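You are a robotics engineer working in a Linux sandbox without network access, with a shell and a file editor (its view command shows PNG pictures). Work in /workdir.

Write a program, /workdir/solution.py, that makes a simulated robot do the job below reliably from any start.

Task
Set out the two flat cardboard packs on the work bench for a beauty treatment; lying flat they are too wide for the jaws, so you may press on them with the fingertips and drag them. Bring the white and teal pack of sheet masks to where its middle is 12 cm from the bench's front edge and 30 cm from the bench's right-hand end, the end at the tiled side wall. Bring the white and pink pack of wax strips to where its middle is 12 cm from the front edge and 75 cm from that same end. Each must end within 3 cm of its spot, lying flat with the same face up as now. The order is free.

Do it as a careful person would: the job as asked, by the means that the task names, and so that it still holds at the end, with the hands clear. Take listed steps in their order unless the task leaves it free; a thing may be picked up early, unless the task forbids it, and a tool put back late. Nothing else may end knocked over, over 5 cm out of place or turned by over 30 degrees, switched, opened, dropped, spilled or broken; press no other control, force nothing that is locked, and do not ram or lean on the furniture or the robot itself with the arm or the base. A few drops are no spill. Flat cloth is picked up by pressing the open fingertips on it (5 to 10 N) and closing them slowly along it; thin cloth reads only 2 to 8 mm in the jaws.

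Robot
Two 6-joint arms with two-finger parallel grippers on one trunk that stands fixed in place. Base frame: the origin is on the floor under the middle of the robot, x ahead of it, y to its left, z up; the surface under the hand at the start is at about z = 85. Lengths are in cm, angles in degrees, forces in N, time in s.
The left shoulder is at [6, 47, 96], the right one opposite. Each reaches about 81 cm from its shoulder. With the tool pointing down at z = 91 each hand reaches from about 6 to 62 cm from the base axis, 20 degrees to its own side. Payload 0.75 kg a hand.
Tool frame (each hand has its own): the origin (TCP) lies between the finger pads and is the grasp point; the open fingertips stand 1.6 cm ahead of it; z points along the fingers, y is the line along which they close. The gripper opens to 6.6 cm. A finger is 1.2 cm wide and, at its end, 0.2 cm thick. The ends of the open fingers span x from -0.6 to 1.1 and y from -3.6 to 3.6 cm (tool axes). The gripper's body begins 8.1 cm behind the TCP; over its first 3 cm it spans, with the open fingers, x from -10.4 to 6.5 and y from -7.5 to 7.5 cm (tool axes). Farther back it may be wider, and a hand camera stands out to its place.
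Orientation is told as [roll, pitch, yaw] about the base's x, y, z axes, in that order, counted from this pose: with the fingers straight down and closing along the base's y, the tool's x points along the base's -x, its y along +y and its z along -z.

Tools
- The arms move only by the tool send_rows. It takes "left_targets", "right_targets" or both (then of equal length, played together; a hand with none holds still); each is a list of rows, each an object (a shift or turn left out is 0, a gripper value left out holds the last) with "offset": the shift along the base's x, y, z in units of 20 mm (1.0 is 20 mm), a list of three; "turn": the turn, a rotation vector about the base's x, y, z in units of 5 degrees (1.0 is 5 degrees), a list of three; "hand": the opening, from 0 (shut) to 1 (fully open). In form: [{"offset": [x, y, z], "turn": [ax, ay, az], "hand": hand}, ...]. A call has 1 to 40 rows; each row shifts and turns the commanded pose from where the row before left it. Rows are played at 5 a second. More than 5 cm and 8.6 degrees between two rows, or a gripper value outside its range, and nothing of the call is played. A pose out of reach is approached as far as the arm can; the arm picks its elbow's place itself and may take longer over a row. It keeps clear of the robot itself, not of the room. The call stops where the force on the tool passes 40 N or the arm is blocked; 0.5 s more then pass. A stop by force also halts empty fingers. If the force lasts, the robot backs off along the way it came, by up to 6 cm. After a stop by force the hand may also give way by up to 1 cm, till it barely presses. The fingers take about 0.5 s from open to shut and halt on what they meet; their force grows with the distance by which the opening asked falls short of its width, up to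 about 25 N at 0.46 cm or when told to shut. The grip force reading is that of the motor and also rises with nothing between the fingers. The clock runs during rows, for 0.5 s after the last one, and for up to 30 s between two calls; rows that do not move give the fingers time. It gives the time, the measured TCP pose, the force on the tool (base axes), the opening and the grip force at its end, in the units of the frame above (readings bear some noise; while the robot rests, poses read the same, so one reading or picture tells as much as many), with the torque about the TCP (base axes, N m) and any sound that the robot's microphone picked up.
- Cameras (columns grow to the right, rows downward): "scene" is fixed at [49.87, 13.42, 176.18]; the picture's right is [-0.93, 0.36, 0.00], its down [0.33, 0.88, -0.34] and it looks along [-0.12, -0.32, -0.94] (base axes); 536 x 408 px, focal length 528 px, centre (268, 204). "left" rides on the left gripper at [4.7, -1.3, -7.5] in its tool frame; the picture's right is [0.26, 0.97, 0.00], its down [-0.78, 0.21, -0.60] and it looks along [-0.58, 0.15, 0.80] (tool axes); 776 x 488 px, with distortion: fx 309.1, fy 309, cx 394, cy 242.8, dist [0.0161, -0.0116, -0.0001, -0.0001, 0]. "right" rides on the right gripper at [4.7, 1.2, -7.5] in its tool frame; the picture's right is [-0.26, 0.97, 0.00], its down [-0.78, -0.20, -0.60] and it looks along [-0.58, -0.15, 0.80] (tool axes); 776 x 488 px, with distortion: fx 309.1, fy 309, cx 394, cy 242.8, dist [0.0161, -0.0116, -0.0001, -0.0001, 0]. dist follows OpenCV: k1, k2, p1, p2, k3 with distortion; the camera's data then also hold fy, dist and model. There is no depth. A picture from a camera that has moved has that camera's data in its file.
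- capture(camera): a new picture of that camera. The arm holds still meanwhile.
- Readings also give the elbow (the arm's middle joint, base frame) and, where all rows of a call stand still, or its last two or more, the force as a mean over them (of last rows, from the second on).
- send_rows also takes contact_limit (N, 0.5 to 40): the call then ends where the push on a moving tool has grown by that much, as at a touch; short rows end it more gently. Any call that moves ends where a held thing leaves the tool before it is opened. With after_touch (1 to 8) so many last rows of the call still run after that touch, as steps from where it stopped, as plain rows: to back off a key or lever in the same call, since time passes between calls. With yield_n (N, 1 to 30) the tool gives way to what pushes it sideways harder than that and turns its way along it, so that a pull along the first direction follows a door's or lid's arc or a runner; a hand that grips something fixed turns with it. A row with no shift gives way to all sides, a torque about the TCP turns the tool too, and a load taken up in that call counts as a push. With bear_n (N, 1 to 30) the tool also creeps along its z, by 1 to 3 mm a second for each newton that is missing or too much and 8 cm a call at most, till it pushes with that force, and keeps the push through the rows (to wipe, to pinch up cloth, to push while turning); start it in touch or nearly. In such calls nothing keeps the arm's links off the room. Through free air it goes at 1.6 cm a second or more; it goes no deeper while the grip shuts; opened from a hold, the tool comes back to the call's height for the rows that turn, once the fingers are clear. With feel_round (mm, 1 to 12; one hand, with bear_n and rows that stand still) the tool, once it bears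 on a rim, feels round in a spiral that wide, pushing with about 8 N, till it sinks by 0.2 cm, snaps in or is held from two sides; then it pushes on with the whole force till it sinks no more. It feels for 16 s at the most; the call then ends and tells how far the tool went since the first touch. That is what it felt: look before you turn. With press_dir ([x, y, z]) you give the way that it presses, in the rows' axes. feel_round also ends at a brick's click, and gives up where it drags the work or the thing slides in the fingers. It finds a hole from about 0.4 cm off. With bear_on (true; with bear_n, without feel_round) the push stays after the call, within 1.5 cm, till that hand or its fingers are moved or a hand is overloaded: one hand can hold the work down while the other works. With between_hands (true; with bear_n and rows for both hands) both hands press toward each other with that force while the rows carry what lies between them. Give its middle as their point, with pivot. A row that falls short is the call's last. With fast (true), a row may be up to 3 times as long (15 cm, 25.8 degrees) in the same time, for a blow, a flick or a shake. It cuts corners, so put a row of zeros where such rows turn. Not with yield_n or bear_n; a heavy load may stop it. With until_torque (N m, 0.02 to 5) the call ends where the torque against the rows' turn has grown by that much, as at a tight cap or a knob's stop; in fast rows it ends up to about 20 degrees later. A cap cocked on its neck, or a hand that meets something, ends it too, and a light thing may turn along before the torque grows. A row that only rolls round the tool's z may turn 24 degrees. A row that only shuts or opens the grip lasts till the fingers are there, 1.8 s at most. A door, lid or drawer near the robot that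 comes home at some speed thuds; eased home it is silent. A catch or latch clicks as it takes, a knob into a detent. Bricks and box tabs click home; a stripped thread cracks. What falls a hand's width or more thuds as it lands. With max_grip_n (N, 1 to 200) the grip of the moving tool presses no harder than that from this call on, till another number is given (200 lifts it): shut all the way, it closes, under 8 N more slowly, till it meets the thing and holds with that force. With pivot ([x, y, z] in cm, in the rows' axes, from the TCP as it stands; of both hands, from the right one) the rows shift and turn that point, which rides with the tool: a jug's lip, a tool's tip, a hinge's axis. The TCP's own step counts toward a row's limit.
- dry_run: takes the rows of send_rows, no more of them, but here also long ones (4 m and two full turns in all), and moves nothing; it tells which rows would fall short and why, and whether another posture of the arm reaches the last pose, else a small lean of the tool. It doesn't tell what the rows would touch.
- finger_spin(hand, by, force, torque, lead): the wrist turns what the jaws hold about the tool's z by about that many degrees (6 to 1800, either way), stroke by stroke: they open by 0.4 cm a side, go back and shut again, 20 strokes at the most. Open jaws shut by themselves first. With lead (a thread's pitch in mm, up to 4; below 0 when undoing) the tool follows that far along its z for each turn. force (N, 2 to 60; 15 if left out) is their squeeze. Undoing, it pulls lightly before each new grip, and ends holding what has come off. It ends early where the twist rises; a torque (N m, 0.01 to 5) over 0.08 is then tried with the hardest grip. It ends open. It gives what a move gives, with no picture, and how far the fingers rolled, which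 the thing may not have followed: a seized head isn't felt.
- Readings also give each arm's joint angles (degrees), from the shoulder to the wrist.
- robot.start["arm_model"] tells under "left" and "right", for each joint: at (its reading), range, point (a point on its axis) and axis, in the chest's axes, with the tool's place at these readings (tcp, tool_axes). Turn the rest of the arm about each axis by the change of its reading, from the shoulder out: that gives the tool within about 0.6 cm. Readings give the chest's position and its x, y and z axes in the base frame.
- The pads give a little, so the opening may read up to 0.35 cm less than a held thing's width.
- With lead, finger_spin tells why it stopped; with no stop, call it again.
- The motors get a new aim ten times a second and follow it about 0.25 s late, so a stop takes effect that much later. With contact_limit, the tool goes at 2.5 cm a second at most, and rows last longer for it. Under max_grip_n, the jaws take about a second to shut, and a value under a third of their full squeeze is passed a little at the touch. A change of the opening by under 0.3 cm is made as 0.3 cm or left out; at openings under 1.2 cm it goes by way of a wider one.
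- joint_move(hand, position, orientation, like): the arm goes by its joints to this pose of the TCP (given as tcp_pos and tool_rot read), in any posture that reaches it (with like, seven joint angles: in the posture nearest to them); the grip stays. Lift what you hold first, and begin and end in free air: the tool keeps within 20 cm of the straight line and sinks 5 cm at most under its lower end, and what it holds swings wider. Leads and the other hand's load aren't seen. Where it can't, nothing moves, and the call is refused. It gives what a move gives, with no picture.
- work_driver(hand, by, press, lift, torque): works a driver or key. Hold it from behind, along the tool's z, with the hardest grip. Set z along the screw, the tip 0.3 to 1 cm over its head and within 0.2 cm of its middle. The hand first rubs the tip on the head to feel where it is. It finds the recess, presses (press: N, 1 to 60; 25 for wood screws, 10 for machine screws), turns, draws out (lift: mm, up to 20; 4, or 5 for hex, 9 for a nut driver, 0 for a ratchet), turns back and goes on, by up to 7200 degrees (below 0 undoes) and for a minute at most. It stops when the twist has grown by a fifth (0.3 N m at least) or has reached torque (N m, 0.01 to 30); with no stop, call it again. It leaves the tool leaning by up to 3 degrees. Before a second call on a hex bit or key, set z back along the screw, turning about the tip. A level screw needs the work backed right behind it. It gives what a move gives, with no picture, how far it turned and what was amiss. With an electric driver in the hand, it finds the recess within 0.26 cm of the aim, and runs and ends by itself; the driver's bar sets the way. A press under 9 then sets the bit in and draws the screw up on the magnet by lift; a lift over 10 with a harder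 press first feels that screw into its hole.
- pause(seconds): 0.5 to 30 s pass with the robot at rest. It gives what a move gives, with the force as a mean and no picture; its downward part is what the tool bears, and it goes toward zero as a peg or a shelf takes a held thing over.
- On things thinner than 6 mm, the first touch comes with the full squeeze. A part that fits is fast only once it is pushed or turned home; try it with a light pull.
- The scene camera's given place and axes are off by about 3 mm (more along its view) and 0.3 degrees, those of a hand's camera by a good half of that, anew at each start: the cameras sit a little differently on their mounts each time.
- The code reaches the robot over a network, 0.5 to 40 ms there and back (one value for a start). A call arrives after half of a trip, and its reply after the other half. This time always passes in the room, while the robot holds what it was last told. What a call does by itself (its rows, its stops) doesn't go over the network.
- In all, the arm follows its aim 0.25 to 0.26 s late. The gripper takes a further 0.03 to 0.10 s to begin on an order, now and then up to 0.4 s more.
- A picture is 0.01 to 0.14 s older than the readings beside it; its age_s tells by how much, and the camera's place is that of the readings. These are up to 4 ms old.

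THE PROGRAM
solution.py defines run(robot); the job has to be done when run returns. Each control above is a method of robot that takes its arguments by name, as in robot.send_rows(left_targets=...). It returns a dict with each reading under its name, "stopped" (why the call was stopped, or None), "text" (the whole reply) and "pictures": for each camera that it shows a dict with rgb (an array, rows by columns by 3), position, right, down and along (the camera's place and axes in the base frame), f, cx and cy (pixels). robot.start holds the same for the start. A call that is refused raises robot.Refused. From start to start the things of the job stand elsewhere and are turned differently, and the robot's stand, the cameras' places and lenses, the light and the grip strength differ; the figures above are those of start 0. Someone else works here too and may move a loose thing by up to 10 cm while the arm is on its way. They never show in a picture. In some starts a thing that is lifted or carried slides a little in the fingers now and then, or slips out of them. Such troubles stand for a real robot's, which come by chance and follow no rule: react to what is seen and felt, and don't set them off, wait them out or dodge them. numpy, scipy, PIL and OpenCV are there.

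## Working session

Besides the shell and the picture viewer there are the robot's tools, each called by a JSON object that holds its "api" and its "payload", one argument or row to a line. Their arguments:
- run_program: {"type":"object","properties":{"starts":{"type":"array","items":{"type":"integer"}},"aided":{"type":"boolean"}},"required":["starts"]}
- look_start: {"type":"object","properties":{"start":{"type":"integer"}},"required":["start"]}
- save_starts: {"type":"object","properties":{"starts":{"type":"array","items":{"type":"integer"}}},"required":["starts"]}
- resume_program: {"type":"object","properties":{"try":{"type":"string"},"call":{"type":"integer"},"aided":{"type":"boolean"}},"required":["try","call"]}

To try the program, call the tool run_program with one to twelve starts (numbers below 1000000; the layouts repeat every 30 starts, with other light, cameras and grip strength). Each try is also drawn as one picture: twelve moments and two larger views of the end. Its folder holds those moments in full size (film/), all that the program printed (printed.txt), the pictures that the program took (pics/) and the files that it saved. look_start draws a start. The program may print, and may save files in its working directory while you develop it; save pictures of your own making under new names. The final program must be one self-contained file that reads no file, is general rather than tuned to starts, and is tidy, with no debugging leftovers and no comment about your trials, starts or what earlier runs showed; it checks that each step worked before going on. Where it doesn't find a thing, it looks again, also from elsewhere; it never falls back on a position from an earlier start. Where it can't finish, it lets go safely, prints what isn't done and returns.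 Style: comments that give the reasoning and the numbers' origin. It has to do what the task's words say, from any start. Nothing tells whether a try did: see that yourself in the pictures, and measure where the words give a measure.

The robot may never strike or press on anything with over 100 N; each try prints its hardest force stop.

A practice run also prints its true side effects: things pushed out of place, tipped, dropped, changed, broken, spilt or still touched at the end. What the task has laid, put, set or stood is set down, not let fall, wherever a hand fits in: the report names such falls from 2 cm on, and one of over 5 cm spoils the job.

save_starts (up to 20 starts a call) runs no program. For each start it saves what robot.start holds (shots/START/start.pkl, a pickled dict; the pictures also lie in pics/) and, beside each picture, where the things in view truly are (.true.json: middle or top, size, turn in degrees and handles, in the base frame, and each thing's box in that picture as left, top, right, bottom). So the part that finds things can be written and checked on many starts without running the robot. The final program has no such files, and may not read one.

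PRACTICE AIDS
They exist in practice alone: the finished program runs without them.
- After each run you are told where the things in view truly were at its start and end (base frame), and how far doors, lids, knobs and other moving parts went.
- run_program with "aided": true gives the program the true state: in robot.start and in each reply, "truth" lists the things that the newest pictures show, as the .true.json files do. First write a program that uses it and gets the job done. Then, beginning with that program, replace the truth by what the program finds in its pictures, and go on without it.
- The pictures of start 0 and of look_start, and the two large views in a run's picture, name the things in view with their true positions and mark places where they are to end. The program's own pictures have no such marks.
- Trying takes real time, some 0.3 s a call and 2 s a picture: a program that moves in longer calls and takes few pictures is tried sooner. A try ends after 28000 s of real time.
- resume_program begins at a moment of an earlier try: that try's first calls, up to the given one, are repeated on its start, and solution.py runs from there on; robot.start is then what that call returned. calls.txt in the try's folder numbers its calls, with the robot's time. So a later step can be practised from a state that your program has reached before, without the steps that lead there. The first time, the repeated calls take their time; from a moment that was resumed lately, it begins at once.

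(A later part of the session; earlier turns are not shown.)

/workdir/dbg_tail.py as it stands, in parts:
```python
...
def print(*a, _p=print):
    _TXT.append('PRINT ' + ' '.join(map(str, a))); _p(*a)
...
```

{"api": "run_program", "payload": {
  "starts": [1030,1031,1032,1033,1034,1035,1036,1037,1038,1039],
  "aided": false
}}

```text
start 1030: the program ran to its end; ended at 105 s after 64 calls; force stops 0; side effects: none; picture: runs/018_start1030/film.png
truly, at the start (base frame, cm): sheet masks box middle [42.9, -23.3, 86.7], turned -90.0 degrees; wax strips box middle [53.2, -11.0, 86.5], turned -90.0 degrees; make-up brush middle [66.8, -7.6, 85.8], turned -174.0 degrees; soap end middle [69.0, 5.6, 85.7], turned -40.0 degrees; yellow glass cloth middle [67.0, 22.8, 86.1], its own corners [[61.1, 29.6, 85.3], [60.6, 28.5, 85.8], [59.1, 27.7, 86.0], [61.3, 29.6, 86.8]], 29% lying open; make-up brush middle [70.3, -7.6, 85.8], turned -174.0 degrees; soap end middle [73.0, 6.8, 85.7], turned -65.0 degrees; rinsing cup middle [68.0, -38.0, 90.0], turned -90.0 degrees
truly, at the end (base frame, cm): sheet masks box middle [45.2, -32.7, 86.7], turned -89.0 degrees; wax strips box middle [45.4, 12.2, 86.5], turned -90.0 degrees
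truly, parts that move: top far right bench drawer slides from 0 (shut) to 380 (open) mm: 0 at the start, 0 to 0 on the way, 0 at the end; second far right bench drawer slides from 0 (shut) to 380 (open) mm: 0 at the start, 0 to 0 on the way, 0 at the end; make-up brush cleaner start button slides from 0 (shut) to 4 (open) mm: -0 at the start, -0 to -0 on the way, -0 at the end
Done: the sheet masks lie 11.5 cm from the front edge and 30.2 cm from the right-hand end.
Done: the wax strips lie 11.7 cm from the front edge and 75.3 cm from the right-hand end.

start 1031: the program ran to its end; ended at 70 s after 41 calls; force stops 0; side effects: none; picture: runs/018_start1031/film.png
truly, at the start (base frame, cm): sheet masks box middle [48.6, -24.7, 86.7], turned -90.0 degrees; work bench front top [47.8, 35.0, 85.0], turned -90.0 degrees; wax strips box middle [53.4, 9.9, 86.5], turned -90.0 degrees; rinsing cup middle [68.0, -38.0, 90.0], turned -90.0 degrees; soap end middle [69.0, 5.6, 85.7], turned -40.0 degrees; make-up brush middle [66.8, -7.6, 85.8], turned -174.0 degrees; yellow glass cloth middle [67.0, 22.8, 86.1], its own corners [[61.1, 29.6, 85.3], [60.6, 28.5, 85.8], [59.1, 27.7, 86.0], [61.3, 29.6, 86.8]], 29% lying open; cleaning sponge middle [68.0, -54.0, 86.6]; make-up brush middle [70.3, -7.6, 85.8], turned -174.0 degrees; soap end middle [73.0, 6.8, 85.7], turned -65.0 degrees
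truly, at the end (base frame, cm): sheet masks box middle [45.5, -32.6, 86.7], turned -92.0 degrees; work bench front top [47.8, 35.0, 85.0], turned -90.0 degrees; wax strips box middle [45.4, 12.4, 86.5], turned -90.0 degrees
truly, parts that move: top far right bench drawer slides from 0 (shut) to 380 (open) mm: 0 at the start, 0 to 0 on the way, 0 at the end; make-up brush cleaner start button slides from 0 (shut) to 4 (open) mm: -0 at the start, -0 to -0 on the way, -0 at the end; second far right bench drawer slides from 0 (shut) to 380 (open) mm: 0 at the start, 0 to 0 on the way, 0 at the end; battery tester test button slides from 0 (shut) to 4 (open) mm: -0 at the start, -0 to -0 on the way, -0 at the end; battery tester contact flap turns from 0 (shut) to 100 (open) degrees: 100 at the start, 100 to 100 on the way, 100 at the end
Done: the sheet masks lie 11.8 cm from the front edge and 30.3 cm from the right-hand end.
Done: the wax strips lie 11.7 cm from the front edge and 75.4 cm from the right-hand end.

start 1032: the program ran to its end; ended at 73 s after 44 calls; force stops 0; side effects: none; picture: runs/018_start1032/film.png
truly, at the start (base frame, cm): sheet masks box middle [43.7, -21.5, 86.7], turned -90.0 degrees; wax strips box middle [36.8, -4.8, 86.5], turned -90.0 degrees; rinsing cup middle [63.0, -38.0, 90.0], turned -90.0 degrees; soap end middle [64.0, 5.6, 85.7], turned -40.0 degrees; make-up brush middle [61.8, -7.6, 85.8], turned -174.0 degrees; measuring jug middle [71.0, -25.0, 92.2], turned 110.0 degrees; yellow glass cloth middle [62.0, 22.8, 86.1], its own corners [[56.1, 29.6, 85.3], [55.6, 28.5, 85.8], [54.1, 27.7, 86.0], [56.3, 29.6, 86.8]], 29% lying open; make-up brush middle [65.3, -7.6, 85.8], turned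 -174.0 degrees; soap end middle [68.0, 6.8, 85.7], turned -65.0 degrees
truly, at the end (base frame, cm): sheet masks box middle [40.6, -33.0, 86.7], turned -92.0 degrees; wax strips box middle [40.4, 11.8, 86.5], turned -89.0 degrees
truly, parts that move: top far right bench drawer slides from 0 (shut) to 380 (open) mm: 0 at the start, 0 to 0 on the way, 0 at the end; make-up brush cleaner start button slides from 0 (shut) to 4 (open) mm: -0 at the start, -0 to -0 on the way, -0 at the end; second far right bench drawer slides from 0 (shut) to 380 (open) mm: 0 at the start, 0 to 0 on the way, 0 at the end
Done: the sheet masks lie 11.9 cm from the front edge and 30.1 cm from the right-hand end.
Done: the wax strips lie 11.7 cm from the front edge and 75.0 cm from the right-hand end.

start 1033: the program ran to its end; ended at 88 s after 50 calls; force stops 0; side effects: none; picture: runs/018_start1033/film.png
truly, at the start (base frame, cm): sheet masks box middle [55.2, -29.1, 86.7], turned -90.0 degrees; work bench front top [47.8, 35.0, 85.0], turned -90.0 degrees; wax strips box middle [47.8, 3.0, 86.5], turned -90.0 degrees; soap end middle [69.0, 5.6, 85.7], turned -40.0 degrees; yellow glass cloth middle [67.0, 22.8, 86.1], its own corners [[61.1, 29.6, 85.3], [60.6, 28.5, 85.8], [59.1, 27.7, 86.0], [61.3, 29.6, 86.8]], 29% lying open; make-up brush middle [66.8, -7.6, 85.8], turned -174.0 degrees; soap end middle [73.0, 6.8, 85.7], turned -65.0 degrees; make-up brush middle [70.3, -7.6, 85.8], turned -174.0 degrees; rinsing cup middle [68.0, -38.0, 90.0], turned -90.0 degrees
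truly, at the end (base frame, cm): sheet masks box middle [45.5, -32.3, 86.7], turned -95.0 degrees; work bench front top [47.8, 35.0, 85.0], turned -90.0 degrees; wax strips box middle [45.4, 12.1, 86.5], turned -90.0 degrees
truly, parts that move: top far right bench drawer slides from 0 (shut) to 380 (open) mm: 0 at the start, 0 to 0 on the way, 0 at the end; make-up brush cleaner start button slides from 0 (shut) to 4 (open) mm: -0 at the start, -0 to -0 on the way, -0 at the end; second far right bench drawer slides from 0 (shut) to 380 (open) mm: 0 at the start, 0 to 0 on the way, 0 at the end; battery tester test button slides from 0 (shut) to 4 (open) mm: -0 at the start, -0 to -0 on the way, -0 at the end
A step failed: the sheet masks are no longer in front of the hand.
Done: the sheet masks lie 11.7 cm from the front edge and 30.6 cm from the right-hand end.
Done: the wax strips lie 11.6 cm from the front edge and 74.9 cm from the right-hand end.

start 1034: the program ran to its end; ended at 71 s after 44 calls; force stops 0; side effects: none; picture: runs/018_start1034/film.png
truly, at the start (base frame, cm): sheet masks box middle [38.0, -17.8, 86.7], turned -90.0 degrees; work bench front top [42.8, 35.0, 85.0], turned -90.0 degrees; wax strips box middle [44.9, 0.7, 86.5], turned -90.0 degrees; soap end middle [64.0, 5.6, 85.7], turned -40.0 degrees; yellow glass cloth middle [62.0, 22.8, 86.1], its own corners [[56.1, 29.6, 85.3], [55.6, 28.6, 85.8], [54.1, 27.8, 86.0], [56.3, 29.6, 86.8]], 29% lying open; rinsing cup middle [63.0, -38.0, 90.0], turned -90.0 degrees; make-up brush middle [61.8, -7.6, 85.8], turned -174.0 degrees; soap end middle [68.0, 6.8, 85.7], turned -65.0 degrees; make-up brush middle [65.3, -7.6, 85.8], turned -174.0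 degrees; measuring jug middle [71.0, -25.0, 92.2], turned 110.0 degrees; soap end middle [72.0, 8.0, 85.7], turned -90.0 degrees; dosing cup middle [58.8, 39.0, 87.8], turned -90.0 degrees; cleaning sponge middle [63.0, -54.0, 86.6]; top far right bench drawer middle [47.5, -38.5, 69.2], slid to 0.0 (shut 0.0, open 38.0)
truly, at the end (base frame, cm): sheet masks box middle [40.5, -32.9, 86.7], turned -91.0 degrees; work bench front top [42.8, 35.0, 85.0], turned -90.0 degrees; wax strips box middle [40.4, 12.0, 86.5], turned -90.0 degrees
truly, parts that move: top far right bench drawer slides from 0 (shut) to 380 (open) mm: 0 at the start, 0 to 0 on the way, 0 at the end; battery tester test button slides from 0 (shut) to 4 (open) mm: -0 at the start, -0 to -0 on the way, -0 at the end; make-up brush cleaner start button slides from 0 (shut) to 4 (open) mm: -0 at the start, -0 to -0 on the way, -0 at the end
Done: the sheet masks lie 11.8 cm from the front edge and 30.1 cm from the right-hand end.
Done: the wax strips lie 11.7 cm from the front edge and 75.1 cm from the right-hand end.

start 1035: the program ran to its end; ended at 75 s after 45 calls; force stops 0; side effects: none; picture: runs/018_start1035/film.png
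truly, at the start (base frame, cm): sheet masks box middle [52.8, -12.4, 86.7], turned -90.0 degrees; work bench front top [47.8, 35.0, 85.0], turned -90.0 degrees; wax strips box middle [44.3, 2.7, 86.5], turned -90.0 degrees; soap end middle [69.0, 5.6, 85.7], turned -40.0 degrees; yellow glass cloth middle [67.0, 22.8, 86.1], its own corners [[61.1, 29.6, 85.3], [60.6, 28.6, 85.8], [59.1, 27.8, 86.0], [61.3, 29.6, 86.8]], 29% lying open; make-up brush middle [66.8, -7.6, 85.8], turned -174.0 degrees; soap end middle [73.0, 6.8, 85.7], turned -65.0 degrees; make-up brush middle [70.3, -7.6, 85.8], turned -174.0 degrees
truly, at the end (base frame, cm): sheet masks box middle [45.9, -32.3, 86.7], turned -92.0 degrees; work bench front top [47.8, 35.0, 85.0], turned -90.0 degrees; wax strips box middle [45.3, 12.5, 86.5], turned -90.0 degrees
truly, parts that move: top far right bench drawer slides from 0 (shut) to 380 (open) mm: 0 at the start, 0 to 0 on the way, 0 at the end; make-up brush cleaner start button slides from 0 (shut) to 4 (open) mm: -0 at the start, -0 to -0 on the way, -0 at the end; second far right bench drawer slides from 0 (shut) to 380 (open) mm: 0 at the start, 0 to 0 on the way, 0 at the end
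Done: the sheet masks lie 12.1 cm from the front edge and 30.5 cm from the right-hand end.
Done: the wax strips lie 11.6 cm from the front edge and 75.3 cm from the right-hand end.

start 1036: the program ran to its end; ended at 67 s after 40 calls; force stops 0; side effects: none; picture: runs/018_start1036/film.png
truly, at the start (base frame, cm): sheet masks box middle [39.7, -22.9, 86.7], turned -90.0 degrees; work bench front top [42.8, 35.0, 85.0], turned -90.0 degrees; wax strips box middle [44.6, 5.0, 86.5], turned -90.0 degrees; make-up brush middle [61.8, -7.6, 85.8], turned -174.0 degrees; soap end middle [64.0, 5.6, 85.7], turned -40.0 degrees; rinsing cup middle [63.0, -38.0, 90.0], turned -90.0 degrees; make-up brush middle [65.3, -7.6, 85.8], turned -174.0 degrees; soap end middle [68.0, 6.8, 85.7], turned -65.0 degrees; yellow glass cloth middle [62.0, 22.8, 86.1], its own corners [[56.1, 29.6, 85.3], [55.6, 28.6, 85.8], [54.1, 27.8, 86.0], [56.3, 29.6, 86.8]], 29% lying open
truly, at the end (base frame, cm): sheet masks box middle [40.4, -32.4, 86.7], turned -91.0 degrees; work bench front top [42.8, 35.0, 85.0], turned -90.0 degrees; wax strips box middle [40.2, 12.4, 86.5], turned -90.0 degrees
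truly, parts that move: top far right bench drawer slides from 0 (shut) to 380 (open) mm: 0 at the start, 0 to 0 on the way, 0 at the end; second far right bench drawer slides from 0 (shut) to 380 (open) mm: 0 at the start, 0 to 0 on the way, 0 at the end; battery tester test button slides from 0 (shut) to 4 (open) mm: -0 at the start, -0 to -0 on the way, -0 at the end; make-up brush cleaner start button slides from 0 (shut) to 4 (open) mm: -0 at the start, -0 to -0 on the way, -0 at the end
Done: the sheet masks lie 11.6 cm from the front edge and 30.3 cm from the right-hand end.
Done: the wax strips lie 11.5 cm from the front edge and 75.2 cm from the right-hand end.

start 1037: the program ran to its end; ended at 107 s after 64 calls; force stops 0; side effects: none; picture: runs/018_start1037/film.png
truly, at the start (base frame, cm): sheet masks box middle [53.0, -25.4, 86.7], turned -90.0 degrees; work bench front top [47.8, 35.0, 85.0], turned -90.0 degrees; wax strips box middle [51.5, -13.8, 86.5], turned -90.0 degrees; rinsing cup middle [68.0, -38.0, 90.0], turned -90.0 degrees; make-up brush middle [66.8, -7.6, 85.8], turned -174.0 degrees; soap end middle [69.0, 5.6, 85.7], turned -40.0 degrees
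truly, at the end (base frame, cm): sheet masks box middle [45.6, -33.0, 86.7], turned -88.0 degrees; work bench front top [47.8, 35.0, 85.0], turned -90.0 degrees; wax strips box middle [45.3, 12.1, 86.5], turned -90.0 degrees
truly, parts that move: top far right bench drawer slides from 0 (shut) to 380 (open) mm: 0 at the start, 0 to 0 on the way, 0 at the end; make-up brush cleaner start button slides from 0 (shut) to 4 (open) mm: -0 at the start, -0 to -0 on the way, -0 at the end; second far right bench drawer slides from 0 (shut) to 380 (open) mm: 0 at the start, 0 to 0 on the way, 0 at the end
Done: the sheet masks lie 11.8 cm from the front edge and 30.1 cm from the right-hand end.
Done: the wax strips lie 11.7 cm from the front edge and 75.2 cm from the right-hand end.

start 1038: the program ran to its end; ended at 110 s after 67 calls; force stops 0; side effects: none; picture: runs/018_start1038/film.png
truly, at the start (base frame, cm): sheet masks box middle [45.7, -30.0, 86.7], turned -90.0 degrees; work bench front top [42.8, 30.0, 85.0], turned -90.0 degrees; wax strips box middle [47.8, -8.4, 86.5], turned -90.0 degrees; rinsing cup middle [63.0, -43.0, 90.0], turned -90.0 degrees; cleaning sponge middle [63.0, -59.0, 86.6]; measuring jug middle [71.0, -30.0, 92.2], turned 110.0 degrees; top far right bench drawer middle [47.5, -43.5, 69.2], slid to 0.0 (shut 0.0, open 38.0); make-up brush middle [61.8, -12.6, 85.8], turned -174.0 degrees; soap end middle [64.0, 0.6, 85.7], turned -40.0 degrees; yellow glass cloth middle [62.0, 17.8, 86.1], its own corners [[56.1, 24.6, 85.3], [55.6, 23.5, 85.8], [54.1, 22.7, 86.0], [56.3, 24.6, 86.8]], 29% lying open; make-up brush middle [65.3, -12.6, 85.8], turned -174.0 degrees; soap end middle [68.0, 1.8, 85.7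], turned -65.0 degrees
truly, at the end (base frame, cm): sheet masks box middle [40.3, -37.0, 86.7], turned -90.0 degrees; work bench front top [42.8, 30.0, 85.0], turned -90.0 degrees; wax strips box middle [40.5, 7.8, 86.5], turned -90.0 degrees
truly, parts that move: top far right bench drawer slides from 0 (shut) to 380 (open) mm: 0 at the start, 0 to 0 on the way, 0 at the end; make-up brush cleaner start button slides from 0 (shut) to 4 (open) mm: -0 at the start, -0 to -0 on the way, -0 at the end; second far right bench drawer slides from 0 (shut) to 380 (open) mm: 0 at the start, 0 to 0 on the way, 0 at the end; battery tester test button slides from 0 (shut) to 4 (open) mm: -0 at the start, -0 to -0 on the way, -0 at the end
The sheet masks lie elsewhere now; aiming anew.
Done: the sheet masks lie 11.5 cm from the front edge and 30.4 cm from the right-hand end.
Done: the wax strips lie 11.8 cm from the front edge and 75.0 cm from the right-hand end.

start 1039: the program ran to its end; ended at 100 s after 61 calls; force stops 0; side effects: none; picture: runs/018_start1039/film.png
truly, at the start (base frame, cm): sheet masks box middle [36.9, -20.9, 86.7], turned -90.0 degrees; work bench front top [42.8, 35.0, 85.0], turned -90.0 degrees; wax strips box middle [40.6, -2.8, 86.5], turned -90.0 degrees; soap end middle [64.0, 5.6, 85.7], turned -40.0 degrees; make-up brush middle [61.8, -7.6, 85.8], turned -174.0 degrees; make-up brush middle [65.3, -7.6, 85.8], turned -174.0 degrees; yellow glass cloth middle [62.0, 22.8, 86.1], its own corners [[56.1, 29.6, 85.3], [55.6, 28.6, 85.8], [54.1, 27.8, 86.0], [56.3, 29.6, 86.8]], 29% lying open; soap end middle [68.0, 6.8, 85.7], turned -65.0 degrees; rinsing cup middle [63.0, -38.0, 90.0], turned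 -90.0 degrees; measuring jug middle [71.0, -25.0, 92.2], turned 110.0 degrees; soap end middle [72.0, 8.0, 85.7], turned -90.0 degrees; top far right bench drawer middle [47.5, -38.5, 69.2], slid to 0.0 (shut 0.0, open 38.0)
truly, at the end (base frame, cm): sheet masks box middle [40.8, -33.0, 86.7], turned -90.0 degrees; wax strips box middle [40.6, 12.1, 86.5], turned -90.0 degrees
truly, parts that move: top far right bench drawer slides from 0 (shut) to 380 (open) mm: 0 at the start, 0 to 0 on the way, 0 at the end; second far right bench drawer slides from 0 (shut) to 380 (open) mm: 0 at the start, 0 to 0 on the way, 0 at the end; make-up brush cleaner start button slides from 0 (shut) to 4 (open) mm: -0 at the start, -0 to -0 on the way, -0 at the end
The sheet masks lie elsewhere now; aiming anew.
Done: the sheet masks lie 11.9 cm from the front edge and 30.2 cm from the right-hand end.
Done: the wax strips lie 11.9 cm from the front edge and 75.5 cm from the right-hand end.
```

{"api": "run_program", "payload": {
  "starts": [1040,1041,1042,1043,1044,1045,1046,1047,1048,1049],
  "aided": false
}}

```text
start 1040: the program ran to its end; ended at 69 s after 42 calls; force stops 0; side effects: none; picture: runs/019_start1040/film.png
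truly, at the start (base frame, cm): sheet masks box middle [40.5, -25.7, 86.7], turned -90.0 degrees; work bench front top [42.8, 35.0, 85.0], turned -90.0 degrees; wax strips box middle [49.7, -1.0, 86.5], turned -90.0 degrees; make-up brush middle [61.8, -7.6, 85.8], turned -174.0 degrees; make-up brush middle [65.3, -7.6, 85.8], turned -174.0 degrees; rinsing cup middle [63.0, -38.0, 90.0], turned -90.0 degrees; soap end middle [64.0, 5.6, 85.7], turned -40.0 degrees; measuring jug middle [71.0, -25.0, 92.2], turned 110.0 degrees; yellow glass cloth middle [62.0, 22.8, 86.1], its own corners [[56.1, 29.6, 85.3], [55.6, 28.6, 85.8], [54.1, 27.8, 86.0], [56.3, 29.6, 86.8]], 29% lying open
truly, at the end (base frame, cm): sheet masks box middle [40.4, -33.1, 86.7], turned -89.0 degrees; work bench front top [42.8, 35.0, 85.0], turned -90.0 degrees; wax strips box middle [40.6, 11.9, 86.5], turned -92.0 degrees
truly, parts that move: top far right bench drawer slides from 0 (shut) to 380 (open) mm: 0 at the start, 0 to 0 on the way, 0 at the end; second far right bench drawer slides from 0 (shut) to 380 (open) mm: 0 at the start, 0 to 0 on the way, 0 at the end; battery tester test button slides from 0 (shut) to 4 (open) mm: -0 at the start, -0 to -0 on the way, -0 at the end; make-up brush cleaner start button slides from 0 (shut) to 4 (open) mm: -0 at the start, -0 to -0 on the way, -0 at the end; battery tester contact flap turns from 0 (shut) to 100 (open) degrees: 100 at the start, 100 to 100 on the way, 100 at the end
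Done: the sheet masks lie 11.7 cm from the front edge and 29.9 cm from the right-hand end.
Done: the wax strips lie 11.8 cm from the front edge and 75.0 cm from the right-hand end.

start 1041: the program ran to its end; ended at 69 s after 42 calls; force stops 0; side effects: none; picture: runs/019_start1041/film.png
truly, at the start (base frame, cm): sheet masks box middle [49.8, -23.4, 86.7], turned -90.0 degrees; work bench front top [42.8, 35.0, 85.0], turned -90.0 degrees; wax strips box middle [50.0, -3.4, 86.5], turned -90.0 degrees; soap end middle [64.0, 5.6, 85.7], turned -40.0 degrees; make-up brush middle [61.8, -7.6, 85.8], turned -174.0 degrees; yellow glass cloth middle [62.0, 22.8, 86.1], its own corners [[56.1, 29.6, 85.3], [55.6, 28.5, 85.8], [54.1, 27.7, 86.0], [56.3, 29.6, 86.8]], 29% lying open; soap end middle [68.0, 6.8, 85.7], turned -65.0 degrees; make-up brush middle [65.3, -7.6, 85.8], turned -174.0 degrees; soap end middle [72.0, 8.0, 85.7], turned -90.0 degrees; dosing cup middle [58.8, 39.0, 87.8], turned -90.0 degrees
truly, at the end (base frame, cm): sheet masks box middle [40.7, -32.7, 86.7], turned -92.0 degrees; work bench front top [42.8, 35.0, 85.0], turned -90.0 degrees; wax strips box middle [40.1, 12.0, 86.5], turned -93.0 degrees
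truly, parts that move: top far right bench drawer slides from 0 (shut) to 380 (open) mm: 0 at the start, 0 to 0 on the way, 0 at the end; make-up brush cleaner start button slides from 0 (shut) to 4 (open) mm: -0 at the start, -0 to -0 on the way, -0 at the end; second far right bench drawer slides from 0 (shut) to 380 (open) mm: 0 at the start, 0 to 0 on the way, 0 at the end; battery tester test button slides from 0 (shut) to 4 (open) mm: -0 at the start, -0 to -0 on the way, -0 at the end; battery tester contact flap turns from 0 (shut) to 100 (open) degrees: 100 at the start, 100 to 100 on the way, 100 at the end
Done: the sheet masks lie 12.0 cm from the front edge and 30.6 cm from the right-hand end.
Done: the wax strips lie 11.6 cm from the front edge and 75.2 cm from the right-hand end.

start 1042: the program ran to its end; ended at 72 s after 45 calls; force stops 0; side effects: none; picture: runs/019_start1042/film.png
truly, at the start (base frame, cm): sheet masks box middle [43.3, -20.5, 86.7], turned -90.0 degrees; work bench front top [42.8, 35.0, 85.0], turned -90.0 degrees; wax strips box middle [34.5, -7.3, 86.5], turned -90.0 degrees; soap end middle [64.0, 5.6, 85.7], turned -40.0 degrees; make-up brush middle [61.8, -7.6, 85.8], turned -174.0 degrees; yellow glass cloth middle [62.0, 22.8, 86.1], its own corners [[56.1, 29.6, 85.3], [55.6, 28.5, 85.8], [54.1, 27.7, 86.0], [56.3, 29.6, 86.8]], 29% lying open; soap end middle [68.0, 6.8, 85.7], turned -65.0 degrees; make-up brush middle [65.3, -7.6, 85.8], turned -174.0 degrees; rinsing cup middle [63.0, -38.0, 90.0], turned -90.0 degrees; soap end middle [72.0, 8.0, 85.7], turned -90.0 degrees; measuring jug middle [71.0, -25.0, 92.2], turned 110.0 degrees; dosing cup middle [58.8, 39.0, 87.8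], turned -90.0 degrees
truly, at the end (base frame, cm): sheet masks box middle [40.5, -32.7, 86.7], turned -92.0 degrees; wax strips box middle [40.2, 12.3, 86.5], turned -91.0 degrees
truly, parts that move: top far right bench drawer slides from 0 (shut) to 380 (open) mm: 0 at the start, 0 to 0 on the way, 0 at the end; make-up brush cleaner start button slides from 0 (shut) to 4 (open) mm: -0 at the start, -0 to -0 on the way, -0 at the end; second far right bench drawer slides from 0 (shut) to 380 (open) mm: 0 at the start, 0 to 0 on the way, 0 at the end
Done: the sheet masks lie 11.8 cm from the front edge and 30.2 cm from the right-hand end.
Done: the wax strips lie 11.4 cm from the front edge and 75.0 cm from the right-hand end.

start 1043: the program ran to its end; ended at 77 s after 47 calls; force stops 0; side effects: none; picture: runs/019_start1043/film.png
truly, at the start (base frame, cm): sheet masks box middle [49.2, -18.8, 86.7], turned -90.0 degrees; work bench front top [42.8, 35.0, 85.0], turned -90.0 degrees; wax strips box middle [48.1, 9.6, 86.5], turned -90.0 degrees; soap end middle [64.0, 5.6, 85.7], turned -40.0 degrees; make-up brush middle [61.8, -7.6, 85.8], turned -174.0 degrees; rinsing cup middle [63.0, -38.0, 90.0], turned -90.0 degrees; yellow glass cloth middle [62.0, 22.8, 86.1], its own corners [[56.1, 29.6, 85.3], [55.6, 28.5, 85.8], [54.1, 27.7, 86.0], [56.3, 29.6, 86.8]], 29% lying open; make-up brush middle [65.3, -7.6, 85.8], turned -174.0 degrees
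truly, at the end (base frame, cm): sheet masks box middle [40.7, -33.5, 86.7], turned -95.0 degrees; work bench front top [42.8, 35.0, 85.0], turned -90.0 degrees; wax strips box middle [40.7, 12.1, 86.5], turned -90.0 degrees
truly, parts that move: top far right bench drawer slides from 0 (shut) to 380 (open) mm: 0 at the start, 0 to 0 on the way, 0 at the end; make-up brush cleaner start button slides from 0 (shut) to 4 (open) mm: -0 at the start, -0 to -0 on the way, -0 at the end; second far right bench drawer slides from 0 (shut) to 380 (open) mm: 0 at the start, 0 to 0 on the way, 0 at the end; battery tester test button slides from 0 (shut) to 4 (open) mm: -0 at the start, -0 to -0 on the way, -0 at the end; battery tester contact flap turns from 0 (shut) to 100 (open) degrees: 100 at the start, 100 to 100 on the way, 100 at the end
The sheet masks lie elsewhere now; aiming anew.
Done: the sheet masks lie 12.0 cm from the front edge and 29.7 cm from the right-hand end.
Done: the wax strips lie 11.9 cm from the front edge and 75.4 cm from the right-hand end.

start 1044: the program ran to its end; ended at 122 s after 71 calls; force stops 0; side effects: none; picture: runs/019_start1044/film.png
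truly, at the start (base frame, cm): sheet masks box middle [53.3, -28.9, 86.7], turned -90.0 degrees; work bench front top [47.8, 30.0, 85.0], turned -90.0 degrees; wax strips box middle [49.0, -13.2, 86.5], turned -90.0 degrees; rinsing cup middle [68.0, -43.0, 90.0], turned -90.0 degrees; measuring jug middle [76.0, -30.0, 92.2], turned 110.0 degrees; make-up brush middle [66.8, -12.6, 85.8], turned -174.0 degrees; top far right bench drawer middle [52.5, -43.5, 69.2], slid to 0.0 (shut 0.0, open 38.0); cleaning sponge middle [68.0, -59.0, 86.6]; make-up brush middle [70.3, -12.6, 85.8], turned -174.0 degrees; soap end middle [69.0, 0.6, 85.7], turned -40.0 degrees; yellow glass cloth middle [67.0, 17.8, 86.1], its own corners [[61.1, 24.6, 85.3], [60.6, 23.6, 85.8], [59.1, 22.8, 86.0], [61.3, 24.6, 86.8]], 29% lying open
truly, at the end (base frame, cm): sheet masks box middle [45.6, -37.4, 86.7], turned -89.0 degrees; work bench front top [47.8, 30.0, 85.0], turned -90.0 degrees; wax strips box middle [45.3, 7.7, 86.5], turned -90.0 degrees
truly, parts that move: top far right bench drawer slides from 0 (shut) to 380 (open) mm: 0 at the start, 0 to 0 on the way, 0 at the end; make-up brush cleaner start button slides from 0 (shut) to 4 (open) mm: -0 at the start, -0 to -0 on the way, -0 at the end; second far right bench drawer slides from 0 (shut) to 380 (open) mm: 0 at the start, 0 to 0 on the way, 0 at the end; battery tester test button slides from 0 (shut) to 4 (open) mm: -0 at the start, -0 to -0 on the way, -0 at the end
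A step failed: the sheet masks are no longer in front of the hand.
Done: the sheet masks lie 11.8 cm from the front edge and 30.1 cm from the right-hand end.
Done: the wax strips lie 11.6 cm from the front edge and 75.1 cm from the right-hand end.

start 1045: the program ran to its end; ended at 73 s after 46 calls; force stops 0; side effects: none; picture: runs/019_start1045/film.png
truly, at the start (base frame, cm): sheet masks box middle [49.2, -16.4, 86.7], turned -90.0 degrees; work bench front top [42.8, 35.0, 85.0], turned -90.0 degrees; wax strips box middle [45.1, -1.9, 86.5], turned -90.0 degrees; soap end middle [64.0, 5.6, 85.7], turned -40.0 degrees; yellow glass cloth middle [62.0, 22.8, 86.1], its own corners [[56.1, 29.6, 85.3], [55.6, 28.5, 85.8], [54.1, 27.7, 86.0], [56.3, 29.6, 86.8]], 29% lying open; make-up brush middle [61.8, -7.6, 85.8], turned -174.0 degrees; soap end middle [68.0, 6.8, 85.7], turned -65.0 degrees; make-up brush middle [65.3, -7.6, 85.8], turned -174.0 degrees; soap end middle [72.0, 8.0, 85.7], turned -90.0 degrees; dosing cup middle [58.8, 39.0, 87.8], turned -90.0 degrees; rinsing cup middle [63.0, -38.0, 90.0], turned -90.0 degrees
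truly, at the end (base frame, cm): sheet masks box middle [40.8, -32.9, 86.7], turned -92.0 degrees; wax strips box middle [40.5, 12.2, 86.5], turned -91.0 degrees
truly, parts that move: top far right bench drawer slides from 0 (shut) to 380 (open) mm: 0 at the start, 0 to 0 on the way, 0 at the end; make-up brush cleaner start button slides from 0 (shut) to 4 (open) mm: -0 at the start, -0 to -0 on the way, -0 at the end
Done: the sheet masks lie 12.0 cm from the front edge and 30.1 cm from the right-hand end.
Done: the wax strips lie 11.7 cm from the front edge and 75.0 cm from the right-hand end.

start 1046: the program ran to its end; ended at 115 s after 70 calls; force stops 0; side effects: none; picture: runs/019_start1046/film.png
truly, at the start (base frame, cm): sheet masks box middle [47.9, -30.8, 86.7], turned -90.0 degrees; work bench front top [42.8, 30.0, 85.0], turned -90.0 degrees; wax strips box middle [38.6, -15.7, 86.5], turned -90.0 degrees; vitamin tablet middle [60.0, 47.0, 85.3], turned -90.0 degrees; vitamin tablet middle [60.0, 50.0, 85.3], turned -90.0 degrees; vitamin tablet middle [60.0, 44.0, 85.3], turned -90.0 degrees; sunday lid middle [59.3, 57.8, 87.2], turned to -0.0 degrees (shut 0.0, open 110.0); saturday lid middle [59.3, 60.7, 87.2], turned to -0.0 degrees (shut 0.0, open 110.0); electric toothbrush button middle [67.3, 56.0, 95.0], slid to -0.0 (shut 0.0, open 0.4); friday lid middle [59.3, 63.6, 87.2], turned to -0.0 degrees (shut 0.0, open 110.0); thursday lid middle [59.3, 66.5, 87.2], turned to -0.0 degrees (shut 0.0, open 110.0); electric toothbrush middle [69.0, 56.0, 96.1], turned -90.0 degrees; weekly pill box middle [59.5, 66.5, 86.0], turned -90.0 degrees; rechargeable battery middle [68.1, 46.9, 86.1], turned 94.0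 degrees; rechargeable battery middle [68.6, 44.7, 86.1], turned -85.0 degrees; rechargeable battery middle [68.6, 42.4, 86.1], turned -93.0 degrees
truly, at the end (base frame, cm): sheet masks box middle [40.5, -37.4, 86.7], turned -91.0 degrees; work bench front top [42.8, 30.0, 85.0], turned -90.0 degrees; wax strips box middle [40.6, 7.4, 86.5], turned -89.0 degrees
truly, parts that move: sunday lid turns from 0 (shut) to 110 (open) degrees: -0 at the start, -0 to -0 on the way, -0 at the end; saturday lid turns from 0 (shut) to 110 (open) degrees: -0 at the start, -0 to -0 on the way, -0 at the end; electric toothbrush button slides from 0 (shut) to 4 (open) mm: -0 at the start, -0 to -0 on the way, -0 at the end; friday lid turns from 0 (shut) to 110 (open) degrees: -0 at the start, -0 to -0 on the way, -0 at the end; thursday lid turns from 0 (shut) to 110 (open) degrees: -0 at the start, -0 to -0 on the way, -0 at the end; top far right bench drawer slides from 0 (shut) to 380 (open) mm: 0 at the start, 0 to 0 on the way, 0 at the end; water can tap turns from 0 (shut) to 90 (open) degrees: 0 at the start, 0 to 0 on the way, 0 at the end; make-up brush cleaner start button slides from 0 (shut) to 4 (open) mm: -0 at the start, -0 to -0 on the way, -0 at the end
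A step failed: the sheet masks are no longer in front of the hand.
Done: the sheet masks lie 11.8 cm from the front edge and 30.3 cm from the right-hand end.
Done: the wax strips lie 11.8 cm from the front edge and 75.1 cm from the right-hand end.

start 1047: the program ran to its end; ended at 68 s after 40 calls; force stops 0; side effects: none; picture: runs/019_start1047/film.png
truly, at the start (base frame, cm): sheet masks box middle [38.2, -26.1, 86.7], turned -90.0 degrees; work bench front top [42.8, 35.0, 85.0], turned -90.0 degrees; wax strips box middle [49.1, 6.4, 86.5], turned -90.0 degrees; soap end middle [64.0, 5.6, 85.7], turned -40.0 degrees; make-up brush middle [61.8, -7.6, 85.8], turned -174.0 degrees; yellow glass cloth middle [62.0, 22.8, 86.1], its own corners [[56.1, 29.6, 85.3], [55.6, 28.5, 85.8], [54.1, 27.7, 86.0], [56.3, 29.6, 86.8]], 29% lying open; rinsing cup middle [63.0, -38.0, 90.0], turned -90.0 degrees; soap end middle [68.0, 6.8, 85.7], turned -65.0 degrees; make-up brush middle [65.3, -7.6, 85.8], turned -174.0 degrees; measuring jug middle [71.0, -25.0, 92.2], turned 110.0 degrees; soap end middle [72.0, 8.0, 85.7], turned -90.0 degrees; dosing cup middle [58.8, 39.0, 87.8], turned -90.0 degrees; top far right bench drawer middle [47.5, -38.5, 69.2], slid to 0.0 (shut 0.0, open 38.0)
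truly, at the end (base frame, cm): sheet masks box middle [40.5, -32.1, 86.7], turned -91.0 degrees; work bench front top [42.8, 35.0, 85.0], turned -90.0 degrees; wax strips box middle [40.7, 12.9, 86.5], turned -90.0 degrees
truly, parts that move: top far right bench drawer slides from 0 (shut) to 380 (open) mm: 0 at the start, 0 to 0 on the way, 0 at the end; second far right bench drawer slides from 0 (shut) to 380 (open) mm: 0 at the start, 0 to 0 on the way, 0 at the end; battery tester test button slides from 0 (shut) to 4 (open) mm: -0 at the start, -0 to -0 on the way, -0 at the end; battery tester contact flap turns from 0 (shut) to 100 (open) degrees: 100 at the start, 100 to 100 on the way, 100 at the end; make-up brush cleaner start button slides from 0 (shut) to 4 (open) mm: -0 at the start, -0 to -0 on the way, -0 at the end
Done: the sheet masks lie 11.7 cm from the front edge and 30.5 cm from the right-hand end.
Done: the wax strips lie 12.0 cm from the front edge and 75.4 cm from the right-hand end.

start 1048: the program ran to its end; ended at 73 s after 45 calls; force stops 0; side effects: none; picture: runs/019_start1048/film.png
truly, at the start (base frame, cm): sheet masks box middle [52.9, -27.5, 86.7], turned -90.0 degrees; work bench front top [47.8, 35.0, 85.0], turned -90.0 degrees; wax strips box middle [40.9, -5.7, 86.5], turned -90.0 degrees; rinsing cup middle [68.0, -38.0, 90.0], turned -90.0 degrees
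truly, at the end (base frame, cm): sheet masks box middle [45.8, -32.5, 86.7], turned -91.0 degrees; work bench front top [47.8, 35.0, 85.0], turned -90.0 degrees; wax strips box middle [45.7, 12.6, 86.5], turned -90.0 degrees
truly, parts that move: top far right bench drawer slides from 0 (shut) to 380 (open) mm: 0 at the start, 0 to 0 on the way, 0 at the end; make-up brush cleaner start button slides from 0 (shut) to 4 (open) mm: -0 at the start, -0 to -0 on the way, -0 at the end; second far right bench drawer slides from 0 (shut) to 380 (open) mm: 0 at the start, 0 to 0 on the way, 0 at the end
Done: the sheet masks lie 12.0 cm from the front edge and 30.3 cm from the right-hand end.
Done: the wax strips lie 12.0 cm from the front edge and 75.3 cm from the right-hand end.

start 1049: the program ran to its end; ended at 109 s after 65 calls; force stops 0; side effects: none; picture: runs/019_start1049/film.png
truly, at the start (base frame, cm): sheet masks box middle [43.5, -30.1, 86.7], turned -90.0 degrees; work bench front top [47.8, 30.0, 85.0], turned -90.0 degrees; wax strips box middle [50.1, -10.5, 86.5], turned -90.0 degrees; rinsing cup middle [68.0, -43.0, 90.0], turned -90.0 degrees; soap end middle [69.0, 0.6, 85.7], turned -40.0 degrees
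truly, at the end (base frame, cm): sheet masks box middle [45.0, -37.4, 86.7], turned -90.0 degrees; work bench front top [47.8, 30.0, 85.0], turned -90.0 degrees; wax strips box middle [45.3, 7.2, 86.5], turned -90.0 degrees
truly, parts that move: top far right bench drawer slides from 0 (shut) to 380 (open) mm: 0 at the start, 0 to 0 on the way, 0 at the end; second far right bench drawer slides from 0 (shut) to 380 (open) mm: 0 at the start, 0 to 0 on the way, 0 at the end; make-up brush cleaner start button slides from 0 (shut) to 4 (open) mm: -0 at the start, -0 to -0 on the way, -0 at the end; battery tester test button slides from 0 (shut) to 4 (open) mm: -0 at the start, -0 to -0 on the way, -0 at the end
The sheet masks lie elsewhere now; aiming anew.
Done: the sheet masks lie 11.3 cm from the front edge and 30.3 cm from the right-hand end.
Done: the wax strips lie 11.6 cm from the front edge and 75.0 cm from the right-hand end.
```

```bash
cd /workdir && cat > /tmp/err.py <<'E'
import numpy as np
ends={1020:(40.8,-32.2,40.5,12.6),1021:(45.7,-31.9,45.2,12.5),1022:(40.1,-32.4,40.4,12.2),1023:(40.3,-32.2,40.3,12.2),1024:(46.1,-33.0,45.4,12.1),1025:(45.6,-32.3,45.2,12.1),1026:(40.7,-33.3,40.4,11.7),1027:(45.5,-37.8,45.6,7.1),1028:(40.7,-32.2,40.7,13.0),1029:(40.3,-32.2,40.5,12.4),
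1030:(45.2,-32.7,45.4,12.2),1031:(45.5,-32.6,45.4,12.4),1032:(40.6,-33.0,40.4,11.8),1033:(45.5,-32.3,45.4,12.1),1034:(40.5,-32.9,40.4,12.0),1035:(45.9,-32.3,45.3,12.5),1036:(40.4,-32.4,40.2,12.4),1037:(45.6,-33.0,45.3,12.1),1038:(40.3,-37.0,40.5,7.8),1039:(40.8,-33.0,40.6,12.1),
1040:(40.4,-33.1,40.6,11.9),1041:(40.7,-32.7,40.1,12.0),1042:(40.5,-32.7,40.2,12.3),1043:(40.7,-33.5,40.7,12.1),1044:(45.6,-37.4,45.3,7.7),1045:(40.8,-32.9,40.5,12.2),1046:(40.5,-37.4,40.6,7.4),1047:(40.5,-32.1,40.7,12.9),1048:(45.8,-32.5,45.7,12.6),1049:(45.0,-37.4,45.3,7.2)}
w=0
for s,e in ends.items():
    l=s%30
    x=34 if l in {1,4,5,7,10,11,13,15,17,24,28,29} else 29
    y=-68 if l in {7,18,24,26,29} else -63
    a=np.hypot(e[0]-x-12,e[1]-y-30); b=np.hypot(e[2]-x-12,e[3]-y-75)
    w=max(w,a,b); print(s,round(a,2),round(b,2))
print('worst',w)
E
python3 /tmp/err.py; for s in 018_start1033 019_start1044 019_start1046; do ls runs/$s/pics | head -12; done
```

```text
1020 0.82 0.78
1021 1.14 0.94
1022 1.08 0.63
1023 1.06 0.73
1024 0.1 0.61
1025 0.81 0.81
1026 0.42 0.67
1027 0.54 0.41
1028 0.85 1.04
1029 1.06 0.64
1030 0.85 0.63
1031 0.64 0.72
1032 0.4 0.63
1033 0.86 0.61
1034 0.51 0.6
1035 0.71 0.86
1036 0.85 0.89
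1037 0.4 0.71
1038 1.22 0.94
1039 0.2 0.41
1040 0.61 0.41
1041 0.42 0.9
1042 0.58 0.85
1043 0.58 0.32
1044 0.72 0.99
1045 0.22 0.54
1046 0.78 0.57
1047 1.03 0.95
1048 0.54 0.67
1049 1.17 0.73
worst 1.2206555615733719
000_left.json
000_left.png
000_right.json
000_right.png
000_scene.json
000_scene.png
004_scene.json
004_scene.png
005_right.json
005_right.png
008_right.json
008_right.png
000_left.json
000_left.png
000_right.json
000_right.png
000_scene.json
000_scene.png
004_scene.json
004_scene.png
005_right.json
005_right.png
008_right.json
008_right.png
000_left.json
000_left.png
000_right.json
000_right.png
000_scene.json
000_scene.png
004_scene.json
004_scene.png
005_right.json
005_right.png
008_right.json
008_right.png
```

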